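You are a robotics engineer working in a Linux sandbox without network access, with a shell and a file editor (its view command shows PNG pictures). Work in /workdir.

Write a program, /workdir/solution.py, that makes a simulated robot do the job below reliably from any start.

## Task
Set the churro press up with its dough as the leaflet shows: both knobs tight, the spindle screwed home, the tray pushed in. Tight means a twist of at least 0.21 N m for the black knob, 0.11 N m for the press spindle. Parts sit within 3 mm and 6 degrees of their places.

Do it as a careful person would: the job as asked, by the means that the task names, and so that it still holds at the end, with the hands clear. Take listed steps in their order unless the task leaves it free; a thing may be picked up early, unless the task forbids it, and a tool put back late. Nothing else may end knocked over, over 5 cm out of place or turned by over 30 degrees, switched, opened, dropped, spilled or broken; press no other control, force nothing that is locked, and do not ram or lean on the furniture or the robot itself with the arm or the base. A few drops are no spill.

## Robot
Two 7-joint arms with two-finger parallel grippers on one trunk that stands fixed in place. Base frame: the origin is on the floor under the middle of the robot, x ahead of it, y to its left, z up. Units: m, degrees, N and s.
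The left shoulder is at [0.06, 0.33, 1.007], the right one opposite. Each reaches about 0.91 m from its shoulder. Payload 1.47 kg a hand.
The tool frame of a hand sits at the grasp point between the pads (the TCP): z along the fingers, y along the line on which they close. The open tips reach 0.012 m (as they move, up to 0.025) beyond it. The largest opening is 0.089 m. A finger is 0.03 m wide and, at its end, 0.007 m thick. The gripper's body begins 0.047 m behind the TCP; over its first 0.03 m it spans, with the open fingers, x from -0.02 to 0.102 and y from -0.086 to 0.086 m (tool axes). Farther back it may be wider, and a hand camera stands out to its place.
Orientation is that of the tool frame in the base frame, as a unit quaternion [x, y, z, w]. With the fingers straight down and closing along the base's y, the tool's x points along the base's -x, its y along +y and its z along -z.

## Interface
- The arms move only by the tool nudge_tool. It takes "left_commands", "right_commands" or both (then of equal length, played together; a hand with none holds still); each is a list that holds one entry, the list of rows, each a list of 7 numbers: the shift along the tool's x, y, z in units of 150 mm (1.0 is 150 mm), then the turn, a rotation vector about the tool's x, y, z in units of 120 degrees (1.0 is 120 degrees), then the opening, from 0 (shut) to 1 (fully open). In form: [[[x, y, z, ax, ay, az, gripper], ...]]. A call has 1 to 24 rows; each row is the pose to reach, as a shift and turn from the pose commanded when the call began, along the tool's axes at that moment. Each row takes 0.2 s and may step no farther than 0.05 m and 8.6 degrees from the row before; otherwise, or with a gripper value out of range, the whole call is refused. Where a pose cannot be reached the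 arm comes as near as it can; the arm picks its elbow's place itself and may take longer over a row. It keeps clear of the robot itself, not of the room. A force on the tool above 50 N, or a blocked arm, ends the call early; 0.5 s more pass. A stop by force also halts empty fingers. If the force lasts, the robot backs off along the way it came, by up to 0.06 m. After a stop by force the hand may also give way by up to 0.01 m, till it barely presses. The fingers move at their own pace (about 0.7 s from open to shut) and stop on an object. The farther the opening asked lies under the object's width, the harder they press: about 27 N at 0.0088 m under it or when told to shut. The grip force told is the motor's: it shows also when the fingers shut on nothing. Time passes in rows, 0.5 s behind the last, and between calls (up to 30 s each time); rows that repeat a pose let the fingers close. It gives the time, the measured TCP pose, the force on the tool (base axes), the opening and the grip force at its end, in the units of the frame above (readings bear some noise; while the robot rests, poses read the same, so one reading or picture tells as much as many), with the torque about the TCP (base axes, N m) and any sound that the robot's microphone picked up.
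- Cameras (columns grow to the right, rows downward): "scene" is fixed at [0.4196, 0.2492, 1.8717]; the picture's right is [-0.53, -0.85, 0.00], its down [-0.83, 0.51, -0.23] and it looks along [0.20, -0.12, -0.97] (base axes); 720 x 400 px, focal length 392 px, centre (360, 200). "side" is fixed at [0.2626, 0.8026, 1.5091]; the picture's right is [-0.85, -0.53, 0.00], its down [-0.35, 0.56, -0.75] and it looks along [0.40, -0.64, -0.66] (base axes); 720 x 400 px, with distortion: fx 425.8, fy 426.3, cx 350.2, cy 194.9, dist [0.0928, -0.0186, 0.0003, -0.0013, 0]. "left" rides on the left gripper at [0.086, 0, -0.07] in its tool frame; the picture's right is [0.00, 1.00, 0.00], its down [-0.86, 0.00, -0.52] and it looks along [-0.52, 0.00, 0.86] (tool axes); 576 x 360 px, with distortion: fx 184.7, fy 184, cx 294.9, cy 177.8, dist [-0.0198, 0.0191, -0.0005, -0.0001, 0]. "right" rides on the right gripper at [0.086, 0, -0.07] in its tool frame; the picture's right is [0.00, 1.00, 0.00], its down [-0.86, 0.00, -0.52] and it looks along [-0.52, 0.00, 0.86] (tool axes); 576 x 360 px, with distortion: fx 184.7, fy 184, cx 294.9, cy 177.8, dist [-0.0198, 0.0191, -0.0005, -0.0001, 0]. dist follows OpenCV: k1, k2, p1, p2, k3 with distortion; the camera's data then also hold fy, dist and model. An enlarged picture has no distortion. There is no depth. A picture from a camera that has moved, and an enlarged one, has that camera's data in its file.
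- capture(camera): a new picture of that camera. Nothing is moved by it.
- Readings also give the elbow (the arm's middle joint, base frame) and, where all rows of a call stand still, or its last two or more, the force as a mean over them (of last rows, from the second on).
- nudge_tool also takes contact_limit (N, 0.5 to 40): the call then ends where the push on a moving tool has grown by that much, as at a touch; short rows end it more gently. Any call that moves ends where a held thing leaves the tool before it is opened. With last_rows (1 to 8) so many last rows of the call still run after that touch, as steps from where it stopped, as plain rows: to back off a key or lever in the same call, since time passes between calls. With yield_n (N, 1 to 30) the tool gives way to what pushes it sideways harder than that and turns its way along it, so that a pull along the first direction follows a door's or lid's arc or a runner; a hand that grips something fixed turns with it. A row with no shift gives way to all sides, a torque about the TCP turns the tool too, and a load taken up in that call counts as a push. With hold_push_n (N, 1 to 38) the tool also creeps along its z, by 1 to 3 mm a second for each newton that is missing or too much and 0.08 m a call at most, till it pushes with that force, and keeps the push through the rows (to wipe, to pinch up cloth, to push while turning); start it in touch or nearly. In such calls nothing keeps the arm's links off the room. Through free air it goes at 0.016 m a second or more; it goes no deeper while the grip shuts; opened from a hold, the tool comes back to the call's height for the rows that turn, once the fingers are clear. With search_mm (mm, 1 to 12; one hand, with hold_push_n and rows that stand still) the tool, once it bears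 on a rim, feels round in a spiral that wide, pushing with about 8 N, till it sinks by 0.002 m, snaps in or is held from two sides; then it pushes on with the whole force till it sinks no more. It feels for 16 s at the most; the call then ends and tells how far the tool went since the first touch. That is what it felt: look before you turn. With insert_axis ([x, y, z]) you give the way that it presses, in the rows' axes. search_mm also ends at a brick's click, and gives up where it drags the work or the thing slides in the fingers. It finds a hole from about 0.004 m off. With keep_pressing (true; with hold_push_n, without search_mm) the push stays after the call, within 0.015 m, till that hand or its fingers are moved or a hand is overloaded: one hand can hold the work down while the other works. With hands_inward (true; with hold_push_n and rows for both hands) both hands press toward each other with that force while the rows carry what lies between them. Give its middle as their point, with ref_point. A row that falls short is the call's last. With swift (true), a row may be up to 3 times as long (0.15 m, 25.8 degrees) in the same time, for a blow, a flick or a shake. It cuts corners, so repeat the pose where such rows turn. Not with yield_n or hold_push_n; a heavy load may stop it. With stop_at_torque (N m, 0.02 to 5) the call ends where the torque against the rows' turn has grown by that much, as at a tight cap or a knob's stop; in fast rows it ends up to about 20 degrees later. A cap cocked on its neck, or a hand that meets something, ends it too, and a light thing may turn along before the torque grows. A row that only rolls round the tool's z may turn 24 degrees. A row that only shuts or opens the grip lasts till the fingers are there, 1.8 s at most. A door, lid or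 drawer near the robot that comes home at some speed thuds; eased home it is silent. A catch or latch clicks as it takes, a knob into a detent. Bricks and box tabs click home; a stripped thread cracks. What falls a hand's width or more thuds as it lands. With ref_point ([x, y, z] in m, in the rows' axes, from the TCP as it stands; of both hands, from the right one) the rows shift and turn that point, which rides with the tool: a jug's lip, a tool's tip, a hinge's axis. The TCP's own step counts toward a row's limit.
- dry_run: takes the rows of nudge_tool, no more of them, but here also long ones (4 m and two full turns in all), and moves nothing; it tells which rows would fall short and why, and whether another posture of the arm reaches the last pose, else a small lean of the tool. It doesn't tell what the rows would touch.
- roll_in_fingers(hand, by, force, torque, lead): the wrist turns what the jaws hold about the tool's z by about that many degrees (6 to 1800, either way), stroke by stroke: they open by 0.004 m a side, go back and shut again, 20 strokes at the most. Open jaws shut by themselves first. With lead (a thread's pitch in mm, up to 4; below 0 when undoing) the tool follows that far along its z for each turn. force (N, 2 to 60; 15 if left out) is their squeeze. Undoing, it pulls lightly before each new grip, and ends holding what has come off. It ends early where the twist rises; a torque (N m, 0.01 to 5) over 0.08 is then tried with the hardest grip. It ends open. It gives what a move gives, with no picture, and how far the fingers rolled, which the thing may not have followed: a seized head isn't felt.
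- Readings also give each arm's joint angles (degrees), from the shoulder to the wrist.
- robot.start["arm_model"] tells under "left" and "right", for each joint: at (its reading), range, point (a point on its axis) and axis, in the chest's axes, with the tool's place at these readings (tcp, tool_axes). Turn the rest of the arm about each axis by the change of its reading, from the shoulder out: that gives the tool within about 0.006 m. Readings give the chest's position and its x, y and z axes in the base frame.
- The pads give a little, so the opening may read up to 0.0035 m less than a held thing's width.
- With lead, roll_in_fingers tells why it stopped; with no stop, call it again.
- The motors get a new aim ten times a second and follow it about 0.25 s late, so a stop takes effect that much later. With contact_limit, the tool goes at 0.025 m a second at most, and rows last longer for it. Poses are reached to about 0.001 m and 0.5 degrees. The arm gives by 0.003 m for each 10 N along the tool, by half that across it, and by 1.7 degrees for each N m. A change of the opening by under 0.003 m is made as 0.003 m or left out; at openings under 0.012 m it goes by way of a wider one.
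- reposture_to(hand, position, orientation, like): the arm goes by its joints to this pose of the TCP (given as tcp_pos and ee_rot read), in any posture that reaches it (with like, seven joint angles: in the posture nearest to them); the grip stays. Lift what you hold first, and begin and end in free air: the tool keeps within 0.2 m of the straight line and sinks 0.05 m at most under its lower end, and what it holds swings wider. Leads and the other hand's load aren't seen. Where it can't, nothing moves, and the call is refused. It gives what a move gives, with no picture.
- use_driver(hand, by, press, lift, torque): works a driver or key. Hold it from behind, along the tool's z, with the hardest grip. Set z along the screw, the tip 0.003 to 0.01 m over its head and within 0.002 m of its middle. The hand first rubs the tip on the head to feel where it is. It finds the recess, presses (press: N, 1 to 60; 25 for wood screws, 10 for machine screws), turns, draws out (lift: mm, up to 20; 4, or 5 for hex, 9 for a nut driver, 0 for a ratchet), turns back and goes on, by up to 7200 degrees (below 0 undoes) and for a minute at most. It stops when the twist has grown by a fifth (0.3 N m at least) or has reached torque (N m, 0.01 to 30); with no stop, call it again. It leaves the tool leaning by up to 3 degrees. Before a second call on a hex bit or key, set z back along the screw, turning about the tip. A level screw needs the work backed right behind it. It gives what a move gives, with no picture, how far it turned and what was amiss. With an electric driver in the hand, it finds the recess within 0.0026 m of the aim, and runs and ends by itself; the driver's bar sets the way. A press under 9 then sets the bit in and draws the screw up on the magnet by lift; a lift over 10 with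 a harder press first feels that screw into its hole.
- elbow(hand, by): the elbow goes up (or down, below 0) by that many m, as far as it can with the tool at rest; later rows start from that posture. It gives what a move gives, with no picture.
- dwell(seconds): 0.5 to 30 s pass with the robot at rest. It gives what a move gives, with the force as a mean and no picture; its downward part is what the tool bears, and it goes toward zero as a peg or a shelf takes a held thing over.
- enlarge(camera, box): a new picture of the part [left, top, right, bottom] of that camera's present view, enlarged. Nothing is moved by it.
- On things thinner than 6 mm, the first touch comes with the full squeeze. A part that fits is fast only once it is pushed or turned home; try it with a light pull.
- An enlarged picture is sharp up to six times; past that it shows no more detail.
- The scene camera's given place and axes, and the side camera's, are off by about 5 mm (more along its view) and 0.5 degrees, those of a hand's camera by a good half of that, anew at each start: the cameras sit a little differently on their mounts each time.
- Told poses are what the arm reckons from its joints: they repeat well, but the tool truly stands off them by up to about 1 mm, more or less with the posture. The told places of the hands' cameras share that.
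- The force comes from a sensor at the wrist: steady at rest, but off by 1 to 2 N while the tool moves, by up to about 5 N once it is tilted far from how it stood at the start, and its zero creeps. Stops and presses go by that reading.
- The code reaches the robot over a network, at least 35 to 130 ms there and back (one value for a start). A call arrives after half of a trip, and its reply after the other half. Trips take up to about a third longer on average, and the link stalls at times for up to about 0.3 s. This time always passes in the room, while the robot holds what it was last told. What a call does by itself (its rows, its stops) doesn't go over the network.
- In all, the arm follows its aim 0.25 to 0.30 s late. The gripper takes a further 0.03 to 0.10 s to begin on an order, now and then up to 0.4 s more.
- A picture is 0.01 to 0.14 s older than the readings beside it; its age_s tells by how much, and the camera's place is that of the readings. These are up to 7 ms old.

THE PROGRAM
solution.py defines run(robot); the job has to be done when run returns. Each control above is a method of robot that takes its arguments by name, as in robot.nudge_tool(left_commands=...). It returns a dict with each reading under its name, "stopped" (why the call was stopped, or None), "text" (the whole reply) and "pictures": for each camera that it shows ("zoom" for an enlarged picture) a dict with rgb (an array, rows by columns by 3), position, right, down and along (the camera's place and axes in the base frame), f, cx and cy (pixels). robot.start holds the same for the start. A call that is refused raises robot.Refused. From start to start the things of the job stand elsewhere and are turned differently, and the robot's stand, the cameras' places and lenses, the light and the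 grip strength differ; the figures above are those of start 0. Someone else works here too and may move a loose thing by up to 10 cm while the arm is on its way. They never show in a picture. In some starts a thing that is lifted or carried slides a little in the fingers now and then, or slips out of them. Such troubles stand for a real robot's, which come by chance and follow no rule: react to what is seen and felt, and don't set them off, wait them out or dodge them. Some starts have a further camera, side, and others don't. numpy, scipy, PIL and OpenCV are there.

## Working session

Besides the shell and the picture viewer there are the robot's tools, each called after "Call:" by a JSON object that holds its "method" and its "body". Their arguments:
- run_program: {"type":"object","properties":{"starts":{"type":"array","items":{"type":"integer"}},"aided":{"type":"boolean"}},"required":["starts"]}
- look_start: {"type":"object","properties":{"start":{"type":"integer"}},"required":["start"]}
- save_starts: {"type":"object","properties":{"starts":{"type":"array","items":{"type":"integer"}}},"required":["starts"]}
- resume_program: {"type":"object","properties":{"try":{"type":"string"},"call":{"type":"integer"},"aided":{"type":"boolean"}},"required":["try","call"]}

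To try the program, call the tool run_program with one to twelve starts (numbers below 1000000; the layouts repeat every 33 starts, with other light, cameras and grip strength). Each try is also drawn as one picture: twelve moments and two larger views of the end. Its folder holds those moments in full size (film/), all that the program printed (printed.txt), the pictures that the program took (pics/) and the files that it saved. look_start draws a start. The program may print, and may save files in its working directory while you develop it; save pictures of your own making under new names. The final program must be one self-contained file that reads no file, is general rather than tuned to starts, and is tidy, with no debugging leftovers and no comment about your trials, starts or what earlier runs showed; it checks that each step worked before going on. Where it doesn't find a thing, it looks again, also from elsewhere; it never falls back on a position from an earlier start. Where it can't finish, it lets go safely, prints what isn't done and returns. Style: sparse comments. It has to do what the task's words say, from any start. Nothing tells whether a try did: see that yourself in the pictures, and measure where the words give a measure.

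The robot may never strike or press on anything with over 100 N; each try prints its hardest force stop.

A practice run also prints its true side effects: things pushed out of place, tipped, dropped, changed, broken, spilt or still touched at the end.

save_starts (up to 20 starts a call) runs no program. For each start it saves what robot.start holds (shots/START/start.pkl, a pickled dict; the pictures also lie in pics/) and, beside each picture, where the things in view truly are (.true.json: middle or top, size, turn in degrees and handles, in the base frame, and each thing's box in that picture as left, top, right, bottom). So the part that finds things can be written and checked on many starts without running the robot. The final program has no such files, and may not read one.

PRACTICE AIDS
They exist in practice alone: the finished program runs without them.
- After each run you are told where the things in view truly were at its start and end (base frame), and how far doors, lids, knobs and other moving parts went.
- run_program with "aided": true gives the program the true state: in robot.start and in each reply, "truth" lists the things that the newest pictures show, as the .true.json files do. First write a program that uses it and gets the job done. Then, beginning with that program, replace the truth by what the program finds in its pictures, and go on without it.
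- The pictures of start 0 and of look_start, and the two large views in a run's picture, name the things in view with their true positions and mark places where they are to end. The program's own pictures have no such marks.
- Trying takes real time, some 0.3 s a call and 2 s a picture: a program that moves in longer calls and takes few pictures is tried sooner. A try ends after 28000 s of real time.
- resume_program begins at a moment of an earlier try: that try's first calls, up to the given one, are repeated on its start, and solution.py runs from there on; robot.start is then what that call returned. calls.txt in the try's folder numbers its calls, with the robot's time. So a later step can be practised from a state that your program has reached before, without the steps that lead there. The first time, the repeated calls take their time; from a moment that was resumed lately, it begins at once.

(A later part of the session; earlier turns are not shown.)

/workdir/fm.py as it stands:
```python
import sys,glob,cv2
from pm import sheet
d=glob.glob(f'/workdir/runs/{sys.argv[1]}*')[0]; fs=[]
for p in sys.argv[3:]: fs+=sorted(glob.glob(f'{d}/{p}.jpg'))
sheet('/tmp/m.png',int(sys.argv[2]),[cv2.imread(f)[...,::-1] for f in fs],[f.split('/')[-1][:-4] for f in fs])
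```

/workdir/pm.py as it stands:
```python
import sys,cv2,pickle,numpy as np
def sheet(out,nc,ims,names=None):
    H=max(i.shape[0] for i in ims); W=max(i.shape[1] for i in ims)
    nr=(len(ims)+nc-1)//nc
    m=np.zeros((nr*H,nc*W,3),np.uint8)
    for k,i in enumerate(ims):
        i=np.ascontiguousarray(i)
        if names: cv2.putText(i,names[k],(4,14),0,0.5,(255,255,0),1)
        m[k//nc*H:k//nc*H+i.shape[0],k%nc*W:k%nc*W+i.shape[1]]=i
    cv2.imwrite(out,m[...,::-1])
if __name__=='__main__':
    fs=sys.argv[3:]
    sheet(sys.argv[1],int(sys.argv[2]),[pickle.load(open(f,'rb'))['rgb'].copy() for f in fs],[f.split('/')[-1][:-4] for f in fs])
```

```bash
cd /workdir && cat runs/013_start0/log.txt | cut -c1-150 | sed 's/M \[[^]]*\]//'; python3 fm.py 013 4 'f0*[hnke]' '*_low'
```

```text
[120] reposture_to r [ 584.1 -176.9 1010.3] F [ 0.2  0.4 -0.2]  gap 88.7 0.2 q [  8  -7   8 132   3  20  -2]   
[122] nudge_tool r [ 640.4 -344.6  917.3] F [ 0.   0.2 -0.7]  gap 56.0 0.1 q [-10  10   9 137   4 -12  -6]   
[123] nudge_tool r [ 641.2 -343.3  849.2] F [ 0.5  0.1 -0.6]  gap 56.0 0.1 q [-10  22   9 137   3 -24  -6]   
[124] FIT f001_dough match 0.96 [ 646.84 -344.47  744.3 ] h-0.0 t0.0 d [-0.46 -0.74  0.63]
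[125] nudge_tool r [ 640.3 -344.7  836.2] F [ 0.5  0.  -0.3]  gap 56.0 0.1 q [-10  24   9 137   3 -26  -6]   
[126] nudge_tool r [ 640.7 -345.   813.7] F [ 0.4  0.4 -0.3]  gap 56.0 0.1 q [ -8  28   8 136   4 -29  -7] {'contact_limit': 5} 
[127] FIT f002_dough match 0.94 [ 646.69 -343.58  744.28] h-0.0 t0.0 d [-0.14  0.89 -0.02]
[128] nudge_tool r [ 640.6 -343.3  813.9] F [ 0.9  0.4 -0.7]  gap 56.0 0.0 q [-10  28   9 136   3 -29  -7] {'contact_limit': 5} 
[129] nudge_tool r [ 640.6 -343.6  814.3] F [0.7 0.3 0.6]  gap 35.7 3.4 q [-10  28   9 136   3 -29  -7]   
[129] held [-45.37   0.16  53.68] h179.9 t134.8 heading 1.134374831695908 gap 0.0357
[130] nudge_tool r [ 640.7 -343.6  849. ] F [ 0.3  0.3 -1.4]  gap 35.1 3.2 q [-10  22   9 137   3 -24  -6]   
[131] FIT f003_dough match 0.58 [ 647.15 -341.21  780.68] h0.3 t0.1 d [0.35 2.37 1.7 ]
[132] nudge_tool r [ 640.9 -343.4 1033. ] F [ 0.2  0.9 -1.2]  gap 35.1 4.0 q [-26  -4  26 131  13   7 -12]   
[133] nudge_tool r [ 725.6  121.6 1032.2] F [ 0.3  0.8 -1.1]  gap 35.7 3.8 q [ 26  50  30  52 -62  56  64]   
[134] nudge_tool r [ 722.5  120.7 1032.9] F [ 0.1  0.3 -1.2]  gap 35.1 3.0 q [ 25  49  30  54 -63  55  65]   
[135] FIT f004_dough match 0.56 [728.84 124.21 966.36] h0.9 t0.4 d [-0.2   0.63  1.75]
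[136] nudge_tool r [724.3 120.  993.9] F [ 0.7  0.6 -1.2]  gap 35.7 3.5 q [ 25  50  28  59 -65  51  68]   
[137] FIT f005_stand match 0.67 [729.11 123.27 739.73] h1.0 t0.0 d [-0.02 -0.1   0.05]
[138] FIT f006_dough match 0.51 [730.53 122.84 927.31] h1.5 t0.3 d [-0.27  0.12 -0.03]
[139] nudge_tool r [722.9 121.3 991.7] F [ 0.3  0.5 -1. ]  gap 35.1 3.2 q [ 25  50  27  59 -65  50  70]   
[140] nudge_tool r [722.5 119.9 988.5] F [ 0.2  0.4 -1.3]  gap 35.1 3.7 q [ 25  50  27  60 -65  50  70]   
[141] nudge_tool r [722.8 120.3 992.5] F [ 0.4  0.4 -1.1]  gap 35.1 3.4 q [ 25  49  27  60 -65  50  70]   
[142] nudge_tool r [722.6 120.  988.1] F [ 0.5  0.5 -1. ]  gap 35.1 3.4 q [ 25  50  27  60 -65  50  70]   
[143] nudge_tool r [722.6 120.4 992.3] F [ 0.4  0.5 -1.1]  gap 35.7 3.2 q [ 25  49  27  60 -65  50  70]   
[144] nudge_tool r [723.8 119.7 987.2] F [ 0.3  0.3 -1.2]  gap 35.7 3.4 q [ 25  50  27  60 -65  50  70]   
[145] nudge_tool r [724.1 119.3 947.8] F [ 0.   0.2 -1. ]  gap 35.7 3.4 q [ 25  51  25  62 -67  46  74] {'contact_limit': 5}  
[145] missing -1.4229118729854884
[147] nudge_tool r [723.1 119.7 948. ] F [ 0.   0.3 -0.2]  gap 48.4 0.0 q [ 25  51  25  63 -67  46  74]   
[148] nudge_tool r [723.3 119.9 987.9] F [ 0.7  0.5 -0.3]  gap 48.4 0.1 q [ 24  50  29  60 -66  50  70]   
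[149] FIT f007_stand match 0.77 [728.93 123.46 739.65] h1.1 t0.0 d [-0.18  0.19 -0.02]
[150] FIT f008_dough match 0.98 [729.41 121.62 827.31] h1.1 t0.1 d [-0.09 -2.28 -0.37]
[150] SEATED dough [ 0.45 -1.84 87.63] h0.0 t0.1 0.978021978021978
[150] CHECKPOINT dough
[151] reposture_to r [ 469.7 -420.3 1060.1] F [ 0.2  0.4 -0.9]  gap 48.4 0.1 q [ -4 -30 -10 138   1  47 -14]   
[152] reposture_to l [ 450.1  407.8 1009.5] F [0.7 0.6 0.6]  gap 60.0 0.1 q [-10 -39  -2 158  -3  25   2]   
[154] nudge_tool l [549.9 426.6 918.5] F [0.9 0.4 0.5]  gap 31.9 0.0 q [ -5  -5  -6 144   1  11  -3]   
[155] nudge_tool l [549.1 426.6 818.1] F [0.9 0.3 0.6]  gap 31.9 0.0 q [-18  12  10 146  18  -8 -17]   
[156] FIT f009_piston match 0.98 [548.63 426.89 740.17] h-0.0 t0.0 d [-0.66 -0.39  0.37]
[157] nudge_tool l [549.5 427.9 804.7] F [0.6 0.2 0.5]  gap 31.9 0.0 q [-18  14  10 146  18 -10 -17]   
[158] nudge_tool l [548.9 426.8 783.4] F [0.8 0.7 0.6]  gap 31.9 0.1 q [-20  19  12 146  16 -15 -17] {'contact_limit': 5}  
[159] FIT f010_piston match 0.85 [548.77 426.84 740.68] h-0.0 t0.0 d [ 0.14 -0.05  0.51]
[160] nudge_tool l [548.9 426.8 783.4] F [0.9 0.5 0.7]  gap 15.7 27.2 q [-20  19  12 146  16 -15 -17]   
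[160] held [-21.64   0.04  36.84] h179.9 t149.7 heading 0.887823323623337 gap 0.0157
[161] nudge_tool l [548.9 426.7 818.6] F [0.8 0.  0.3]  gap 15.7 26.8 q [-17  12   9 146  18  -9 -17]   
[162] FIT f011_piston match 0.70 [548.7  425.75 776.18] h10.0 t0.4 d [-0.07 -0.91  0.3 ]
[163] nudge_tool l [ 549.6  426.5 1007.6] F [0.9 0.  0. ]  gap 15.7 26.8 q [  4 -15 -15 137  -7  27   4]   
[164] nudge_tool l [ 730.4  122.5 1006.1] F [0.7 0.1 0.1]  gap 15.7 27.5 q [ 19  26   1  87 -16  40  30]   
[165] FIT f012_piston match 0.77 [729.96 121.86 964.02] h1.0 t0.4 d [0.34 0.15 0.34]
[166] nudge_tool l [730.4 122.9 970.1] F [0.7 0.3 0.3]  gap 15.7 26.5 q [ 19  27   0  91 -18  35  32]   
[167] FIT f013_stand match 0.89 [729.7  121.53 740.02] h0.9 t0.0 d [0.06 0.05 0.22]
[168] FIT f014_piston match 0.91 [736.21 122.01 941.08] h0.6 t1.5 d [ 5.91 -0.58 13.06]
[169] nudge_tool l [725.7 122.8 954.2] F [1.4 0.3 0.8]  gap 15.7 26.8 q [ 19  28   0  92 -18  35  32]   
[170] nudge_tool l [725.6 122.6 950.9] F [1.  0.2 0.3]  gap 15.7 26.6 q [ 19  28   0  92 -18  34  33]   
[171] nudge_tool l [725.6 122.5 955. ] F [1.  0.3 0.5]  gap 15.7 27.8 q [ 19  28   0  92 -18  35  32]   
[172] nudge_tool l [725.1 122.7 950.5] F [0.9 0.1 0.7]  gap 15.7 27.4 q [ 19  28   0  92 -18  34  33]   
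[173] nudge_tool l [726.3 123.4 939.4] F [3.1 0.1 3.4]  gap 15.7 26.4 q [ 20  29  -1  93 -18  32  33] {'contact_limit': 5}  
[173] missing 1.472483603231961
[175] nudge_tool l [726.4 123.4 939.3] F [0.5 0.2 0.4]  gap 21.5 0.1 q [ 20  29  -1  93 -18  32  33]   
[176] nudge_tool l [725.2 123.4 976.9] F [0.5 0.4 0.5]  gap 21.5 0.1 q [ 19  26   0  90 -17  38  31]   
[177] nudge_tool l [726.1 122.6 978.6] F [0.5 0.5 1. ]  gap 21.5 0.0 q [ 19  26   0  90 -17  37  32]   
[178] FIT f015_stand match 0.93 [729.71 121.51 740.23] h0.9 t0.0 d [ 0.02 -0.02  0.43]
[179] FIT f016_piston match 0.80 [732.93 122.22 895.02] h0.9 t1.6 d [2.64 0.26 9.22]
[179] SEATED piston [  3.22   0.65 155.22] h-0.0 t1.6 0.8
[179] CHECKPOINT piston
[180] reposture_to l [ 470.8  499.4 1060.1] F [0.4 0.5 0.4]  gap 21.5 0.1 q [ -6 -25 -18 133   3  48 -26]   
[181] reposture_to r [ 721.3 -222.8 1010.1] F [ 0.2 -0.1 -0.7]  gap 48.4 0.1 q [  6  16   3 104  -2  25   1]   
[183] nudge_tool r [ 815.6 -207.9  918.1] F [ 0.3 -0.1 -0.3]  gap 44.4 0.0 q [ 9 41  1 82 -4 23  6]   
[184] nudge_tool r [ 816.3 -207.4  815.4] F [-0.1  0.4  0.2]  gap 44.4 0.1 q [10 51  0 83 -5 12  7]   
[185] FIT f017_yoke match 0.92 [ 817.93 -207.03  740.  ] h-23.2 t0.0 d [-0.53  0.03  0.32]
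[186] nudge_tool r [ 816.7 -207.1  801.3] F [ 0.1  0.6 -0.3]  gap 44.4 0.0 q [10 52 -1 82 -5 10  7]   
[187] nudge_tool r [ 815.8 -207.   780.7] F [ 0.1  0.7 -0.5]  gap 44.4 0.1 q [10 55 -1 81 -5  9  7] {'contact_limit': 5}  
[188] FIT f018_yoke match 0.91 [ 817.87 -207.15  740.18] h-23.3 t0.0 d [-0.06 -0.12  0.18]
[189] nudge_tool r [ 815.7 -207.   780.6] F [ 0.5 -0.3 -0.9]  gap 28.1 27.0 q [10 55 -1 81 -5  9  7]   
[189] held [-21.26   0.2   34.45] h-154.1 t145.3 heading 0.6420966586005648 gap 0.0281
[190] nudge_tool r [ 815.7 -207.2  815.7] F [ 0.6  0.  -4.5]  gap 28.1 26.9 q [ 9 50  0 83 -5 12  7]   
[191] FIT f019_yoke match 0.85 [ 817.56 -206.31  775.18] h-23.3 t0.5 d [-0.31  0.98 -0.09]
[192] nudge_tool r [ 815.2 -207.5 1004.8] F [ 0.5  0.2 -4.3]  gap 28.1 26.9 q [ 9 36  1 75 -4 35  5]   
[193] nudge_tool r [ 727.6  122.3 1007. ] F [-0.3  0.5 -4. ]  gap 28.1 26.7 q [ 31  48   7  55 -10  42   8]   
[194] FIT f020_yoke match 0.81 [729.38 124.89 966.25] h0.7 t0.1 d [ 0.07  1.05 -0.24]
[195] nudge_tool r [727.7 120.4 988.1] F [ 0.1  0.8 -4.2]  gap 28.1 26.9 q [ 31  48   7  59 -10  39   8]   
[196] FIT f021_stand match 0.87 [728.92 123.48 739.72] h1.1 t0.0 d [-0.01  0.03  0.04]
[197] FIT f022_yoke match 0.76 [729.44 123.23 947.57] h0.7 t0.2 d [-0.05  0.21  0.21]
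[198] nudge_tool r [727.9 121.  984.4] F [ 0.3  0.2 -3.7]  gap 28.1 26.7 q [ 31  48   6  59 -11  39   8]   
[199] nudge_tool r [726.9 121.  983. ] F [ 0.4  0.1 -3.9]  gap 28.1 26.9 q [ 30  48   7  59 -10  39   8]   
[200] nudge_tool r [726.8 120.6 986.6] F [ 0.2  0.3 -4.3]  gap 28.1 27.2 q [ 30  47   7  59 -10  39   8]   
[201] nudge_tool r [727.9 119.8 982.3] F [ 0.2  0.1 -3.9]  gap 28.1 27.2 q [ 30  48   7  59 -10  39   8]   
[202] nudge_tool r [727.8 120.3 986.3] F [ 0.2  0.4 -4.1]  gap 28.1 26.8 q [ 30  48   7  58 -10  39   8]   
[203] nudge_tool r [727.3 120.8 982.7] F [ 0.2  0.5 -3.9]  gap 28.1 26.9 q [ 30  48   7  59 -10  39   8]   
[204] nudge_tool r [727.5 120.3 960.8] F [ 0.7  1.  -0.5]  gap 28.1 27.2 q [ 30  48   6  62 -11  35   9] {'contact_limit': 5}  
[204] missing -0.394650126171292
[206] nudge_tool r [727.5 120.1 960.8] F [ 0.6  0.6 -0.2]  gap 37.7 0.0 q [ 30  48   6  61 -10  36   9]   
[207] nudge_tool r [727.  121.1 998.8] F [ 0.1  0.5 -0.5]  gap 37.7 0.1 q [ 31  48   7  57 -10  41   8]   
[208] FIT f023_stand match 0.81 [729.02 123.34 739.6 ] h1.1 t0.0 d [ 0.11 -0.15 -0.08]
[209] FIT f024_yoke match 0.83 [729.28 122.39 920.58] h0.6 t0.2 d [ 0.26 -0.95 -0.1 ]
[209] SEATED yoke [  0.24  -0.95 180.9 ] h-0.5 t0.2 0.8306451612903226
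[209] CHECKPOINT yoke
```

View /tmp/m.png

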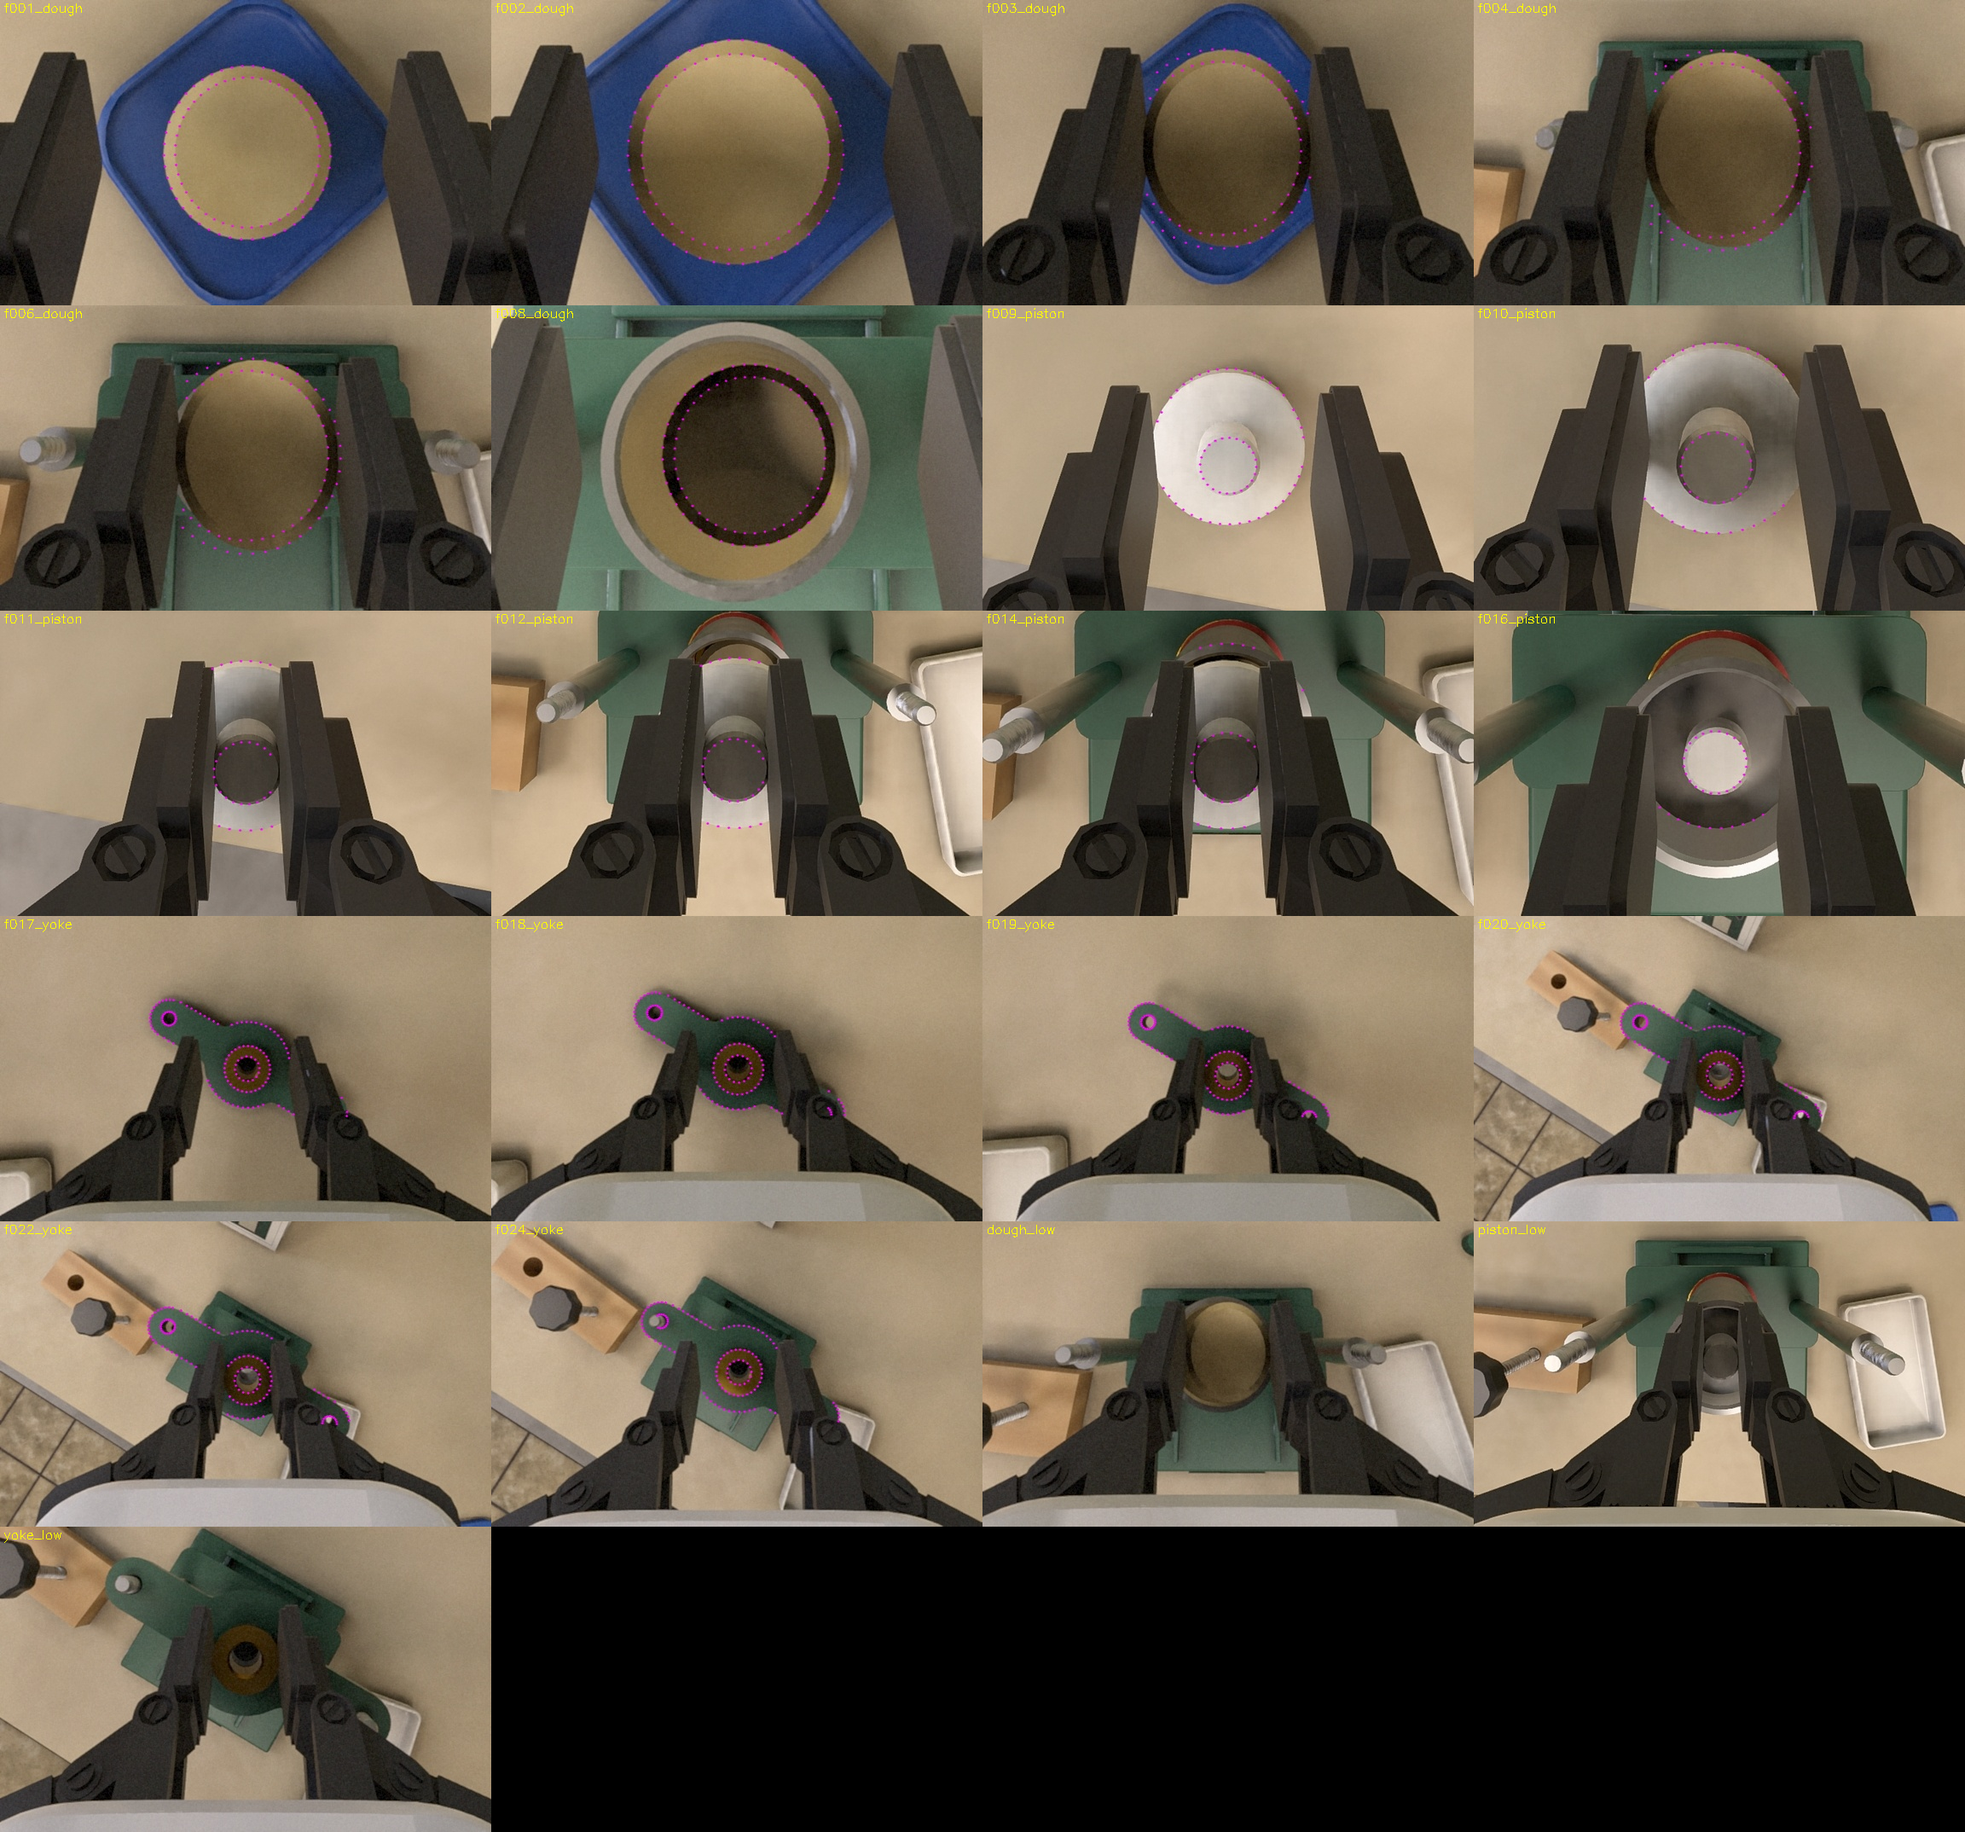

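```bash
cd /workdir && ls && cat src/a_geom.py && cat src/b_shapes.py
```

```text
base0.py
build.py
dev.py
e1.py
e2.py
e3.py
e4.py
exp1.py
fm.py
k0.py
mont.py
pics
pm.py
runs
shots
solution.py
src
start0
t1.py
t1.txt
t2.py
t3.py
t4.py
t5.py
t6.py
t7.py
v0.py
"""Assembles the churro press as its leaflet shows.

Die, seal, barrel, dough, piston, yoke, both knobs, spindle, tray. The hands lean
forward, which gives them the reach and lets their cameras look down on what they hold.
Shapes are written in mm; everything else is in m, degrees, N and N m.
"""
import functools
import itertools
import math
from collections import namedtuple

import cv2
import numpy as np
from scipy.optimize import least_squares
from scipy.spatial.transform import Rotation

MM = 0.001
UP = np.array([0.0, 0.0, 1.0])
TABLE = 0.74
BENCH = (0.46, 0.96, -0.56, 0.74)
FULL_GAP = 0.089


class Failed(Exception):
    """A step cannot be done."""


class Retry(Exception):
    """A step went wrong in a way that another attempt can mend."""


# ---------------------------------------------------------------- geometry

def turned(vector):
    return Rotation.from_rotvec(vector, degrees=True).as_matrix()


def turn_of(matrix):
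    return Rotation.from_matrix(matrix).as_rotvec(degrees=True)


def about_z(angle):
    return turned(UP * angle)


def ahead(heading):
    return np.array([math.cos(math.radians(heading)), math.sin(math.radians(heading)), 0.0])


def wrapped(angle, period=360.0):
    return (angle + period / 2) % period - period / 2


def leaning(heading, lean):
    """Tool axes: fingers tipped from the vertical toward the heading, camera on top."""
    return about_z(heading) @ turned([0, -lean, 0]) @ np.diag([1.0, -1.0, -1.0])


def apart(a, b):
    return math.hypot(a[0] - b[0], a[1] - b[1])


class Pose(namedtuple("Pose", "p R")):
    """A place and its axes; a part's x points away from the robot, its z up."""

    def __matmul__(self, other):
        return Pose(self.p + self.R @ other.p, self.R @ other.R)

    def inverse(self):
        return Pose(-self.R.T @ self.p, self.R.T)

    def world(self, points):
        return self.p + points @ self.R.T

    def local(self, points):
        return (points - self.p) @ self.R

    def at(self, x=0.0, y=0.0, z=0.0):
        return Pose(self.p + self.R @ [x, y, z], self.R)

    def moved(self, shift):
        return Pose(self.p + shift, self.R)

    def raised(self, height):
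        return self.moved(UP * height)

    def swung(self, vector, pivot):
        R = turned(vector)
        return Pose(pivot + R @ (self.p - pivot), R @ self.R)

    def toward(self, other, share):
        return Pose(self.p + share * (other.p - self.p), turned(share * turn_of(other.R @ self.R.T)) @ self.R)

    @property
    def heading(self):
        return math.degrees(math.atan2(-self.R[0, 1], self.R[1, 1]))

    @property
    def tilt(self):
        return math.degrees(math.acos(min(1.0, self.R[2, 2])))


ORIGIN = Pose(np.zeros(3), np.eye(3))
LENS = Pose(np.array([0.086, 0.0, -0.07]), np.array([[0.0, -0.857, -0.515], [1.0, 0.0, 0.0], [0.0, -0.515, 0.857]]))


def upright(place, heading=0.0):
    return Pose(np.array(place, float), about_z(heading))


def tip_reach(gap):
    """How far the finger tips stand beyond the TCP; they swing on links."""
    return math.sqrt(0.055 ** 2 - (gap / 2 - 0.009) ** 2) - 0.030


def grip_pose(corner, heading, lean, gap):
    """The tool pose that puts the pads' lowest corners on either side of this point."""
    R = leaning(heading, lean)
    return Pose(corner - R @ [-0.015, 0.0, tip_reach(gap)], R)


# ---------------------------------------------------------------- shapes

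ALWAYS, FAR, NEAR = 0, 1, -1


class Solid(namedtuple("Solid", "low high long wide round x y wall", defaults=(0, 0, 1e3))):
    """An upright box with rounded corners, by its half sizes; hollow if it has a wall."""

    def distance(self, x, y):
        u, v = abs(x - self.x) - self.long + self.round, abs(y - self.y) - self.wide + self.round
        return np.hypot(np.maximum(u, 0), np.maximum(v, 0)) + np.minimum(np.maximum(u, v), 0) - self.round

    def hides(self, points, eye):
        way = eye - points
        with np.errstate(divide="ignore", invalid="ignore"):
            first, last = np.sort(np.clip((np.array([[self.low + 0.3], [self.high - 0.3]]) - points[:, 2])
                                          / way[:, 2], 0, 1), axis=0)
            nearest = (([self.x, self.y] - points[:, :2]) * way[:, :2]).sum(1) / (way[:, :2] ** 2).sum(1)
        shares = np.vstack([np.linspace(first, last, 9), np.clip(nearest, first, last)])
        distance = self.distance(points[:, 0] + shares * way[:, 0], points[:, 1] + shares * way[:, 1])
        return (last > first) & (distance.min(0) < -0.3) & (distance.max(0) > 0.3 - self.wall)


def cylinder(low, high, radius, x=0, y=0, bore=-1e3):
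    return Solid(low, high, radius, radius, radius, x, y, radius - bore)


def edge(points, tangents, rule):
    return np.c_[points, tangents / np.linalg.norm(tangents, axis=1)[:, None], np.full(len(points), rule)]


def ring(z, radius, rule=ALWAYS, x=0, y=0, lobes=0, swell=0.0, arc=(0, 360), count=48):
    a = np.radians(np.linspace(*arc, count, endpoint=False) + (arc[1] - arc[0]) / count / 2)
    r, rise = radius + swell * np.cos(lobes * a), -swell * lobes * np.sin(lobes * a)
    c, s = np.cos(a), np.sin(a)
    return edge(np.c_[x + r * c, y + r * s, z + 0 * a], np.c_[rise * c - r * s, rise * s + r * c, 0 * a], rule)


def line(start, end, rule=ALWAYS, count=16):
    start, way = np.array(start, float), np.subtract(end, start)
    return edge(start + np.outer((np.arange(count) + 0.5) / count, way), np.tile(way, (count, 1)), rule)


def frame(z, long, wide, corner, rule=ALWAYS, x=0, count=20):
    a, b = long - corner, wide - corner
    ends = [(x - a, -wide, x + a, -wide), (x + long, -b, x + long, b),
            (x + a, wide, x - a, wide), (x - long, b, x - long, -b)]
    return np.vstack([line((x0, y0, z), (x1, y1, z), rule, count) for x0, y0, x1, y1 in ends])


class Shape:
    """A part as the camera sees it; its face is the patch of its colour as seen from above."""

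    def __init__(self, name, colour, solids, edges, face=None, period=0, columns=()):
        self.name, self.colour, self.period, self.columns = name, colour, period, columns
        self.solids, self.face, self.edges = solids, face or solids[:1], np.vstack(edges)
        self.height = max(s.high for s in solids) * MM
        self.size = 2 * max(max(abs(s.x) + s.long, abs(s.y) + s.wide) for s in solids) * MM
        self.width = min(self.size, 0.13)
        self.turn_step = 1.5 if self.size > 0.1 else period / 8 + 0.1

    def outline(self, eye):
        """The edges that show from this place in the part's own frame."""
        walls = np.cross(self.edges[:, 3:6], UP)
        found = [self.edges[self.edges[:, 6] * ((eye - self.edges[:, :3]) * walls).sum(1) <= 0]]
        for c in self.columns:
            dx, dy = eye[0] - c.x, eye[1] - c.y
            if math.hypot(dx, dy) > 1.2 * c.round:
                for sign in (-1, 1):
                    a = math.atan2(dy, dx) + sign * math.acos(c.round / math.hypot(dx, dy))
                    x, y = c.x + c.round * math.cos(a), c.y + c.round * math.sin(a)
                    found.append(line((x, y, c.low), (x, y, c.high), count=12))
        found = np.vstack(found)
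        return found[~self.hides(found[:, :3], eye)]

    def hides(self, points, eye):
        return np.any([s.hides(points, eye) for s in self.solids], axis=0)


SHELF, SHOULDER, STUD_TOP, POST = 70, 181, 200, 62
POSTS = [cylinder(SHELF, SHOULDER, 7, y=y) for y in (POST, -POST)]
STAND = Shape(
    "stand", "green",
    [Solid(0, 11.4, 84.6, 89.6, 4, x=-25), Solid(58, SHELF - 0.3, 34, 80, 8), *POSTS,
     *(cylinder(SHOULDER, STUD_TOP - 1, 4, y=y) for y in (POST, -POST))],
    [frame(11.4, 84.6, 89.6, 6, FAR, x=-25), frame(SHELF - 0.3, 34, 80, 10), ring(SHELF, 13, count=32),
     *(ring(STUD_TOP, 3, y=y, count=12) for y in (POST, -POST)),
     *(ring(STUD_TOP - 1, 4, FAR, y=y, count=16) for y in (POST, -POST))],
    period=360, columns=POSTS)
BLOCK = Shape("parts block", "orange", [Solid(0, 30, 35, 95, 0)], [frame(30, 35, 95, 2)], period=180)
DIE = Shape(
    "die", "brass", [cylinder(16, 21, 28), cylinder(21, 34, 21.5), cylinder(0, 16, 12)],
    [ring(20.8, 28), ring(16, 28, NEAR), ring(34, 21.5)])
SEAL = Shape(
    "seal", "red", [cylinder(0, 5, 27.5, bore=22.5)],
    [ring(5, 27.5, FAR), ring(0, 27.5, NEAR), ring(5, 22.5, NEAR), ring(0, 22.5, FAR)])
BARREL = Shape(
    "barrel", "black", [cylinder(0, 100, 25.5, bore=22)],
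    [ring(100, 25.5), ring(100, 23), ring(0, 25.5, NEAR), ring(1, 22)],
    face=[cylinder(0, 100, 22.5)], columns=[cylinder(10, 95, 25.5)])
DISH = Shape("dish", "blue", [Solid(0, 7, 40, 40, 16)], [frame(7, 40, 40, 16, FAR)], period=90)
DOUGH = Shape(
    "dough", "cream", [cylinder(0, 55, 20), cylinder(55, 58, 17)],
    [ring(55, 20), ring(58, 17), ring(0, 20, NEAR)], columns=[cylinder(3, 52, 20)])
PISTON = Shape(
    "piston", "white", [cylinder(0, 12, 21.2), cylinder(12, 29, 8)],
    [ring(12, 21.2, FAR), ring(0, 21.2, NEAR), ring(30, 7, count=24)])
YOKE = Shape(
    "yoke", "green", [Solid(0, 10, 13, 75, 13), cylinder(0, 10, 28.7), cylinder(10, 26, 14)],
    [ring(26, 14, count=32), ring(26, 7.5, count=16),
     *(ring(10, 4.7, y=y, count=20) for y in (POST, -POST)),
     *(e for z, rule in ((10, FAR), (0, NEAR)) for s in (1, -1) for e in (
         ring(z, 28.7, rule, arc=(35 + 90 * s, 145 + 90 * s), count=16),
         ring(z, 13, rule, y=POST * s, arc=(90 - 90 * s, 270 - 90 * s), count=16),
         line((13, 45 * s - 15, z), (13, 45 * s + 15, z), rule, 8),
         line((-13, 45 * s + 15, z), (-13, 45 * s - 15, z), rule, 8)))],
    face=[Solid(0, 10, 13, 75, 13), cylinder(0, 10, 28.7)], period=180)
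KNOB = Shape(
    "knob", "black", [cylinder(9, 22, 14.2), cylinder(0, 9, 9)],
    [ring(21.5, 14.6, FAR, lobes=6, swell=1.1, count=72), ring(11, 14.6, NEAR, lobes=6, swell=1.1, count=72)],
    period=60)
SPINDLE = Shape(
    "spindle", "black", [cylinder(87, 103, 22.5), cylinder(0, 87, 6)],
    [ring(102, 23, FAR, lobes=8, swell=-0.9, count=96), ring(89, 23, NEAR, lobes=8, swell=-0.9, count=96)],
    period=45, columns=[cylinder(28, 80, 6)])
TRAY = Shape(
    "tray", "white", [Solid(0, 19.5, 75, 41, 8)],
    [frame(19.5, 75, 41, 8, FAR), frame(19.5, 72.5, 38.5, 6, NEAR)], period=180)


def hand_balls(gap):
    """Balls (x, y, z, radius in the tool's frame) that cover the hand, its camera and the wrist."""
    half, tip = gap / 2 / MM, tip_reach(gap) / MM
    side = [(x, half + y, tip + z, r) for x in (-10, 0, 10) for y, z, r in ((3.5, -5, 5), (5, -15, 6), (7, -28, 8))]
    side += [(0, half + 9, tip - 45, 14), (0, half + 23, tip - 60, 16), (0, half + 25, -55, 17), (0, 28, -72, 27)]
    middle = [(0, 0, z, 42) for z in (-105, -135, -165, -195, -225)]
    middle += [(-30, 0, -247, 52), (-80, 0, -247, 58), (86, 0, -74, 22), (52, 0, -85, 16)]
    return np.array(side + [(x, -y, z, r) for x, y, z, r in side] + middle) * MM


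def clearance(tool, gap, things):
    """The least room between the hand and these things, here and anywhere straight above."""
    balls, room = hand_balls(gap), 1.0
    centres = tool.world(balls[:, :3])
    for shape, pose in things:
        x, y, z = pose.local(centres).T / MM
        for solid in shape.solids:
            distance = np.hypot(np.maximum(solid.distance(x, y), 0), np.maximum(z - solid.high, 0))
            room = min(room, (distance * MM - balls[:, 3]).min())
    return room


def fingers(gap):
    """The gripper as its camera sees it, in the tool's frame."""
    half, tip = gap / 2 / MM, tip_reach(gap) / MM
    parts = [(tip - 40, tip + 1, 16.5, 5, half + 4), (tip - 62, tip - 12, 14, 6, half + 8), (-90, tip - 50, 14, 22, half + 16)]
    return [Solid(-120, -50, 24, 55, 0)] + [Solid(*size, 0, y=side * y) for side in (1, -1) for *size, y in parts]
```

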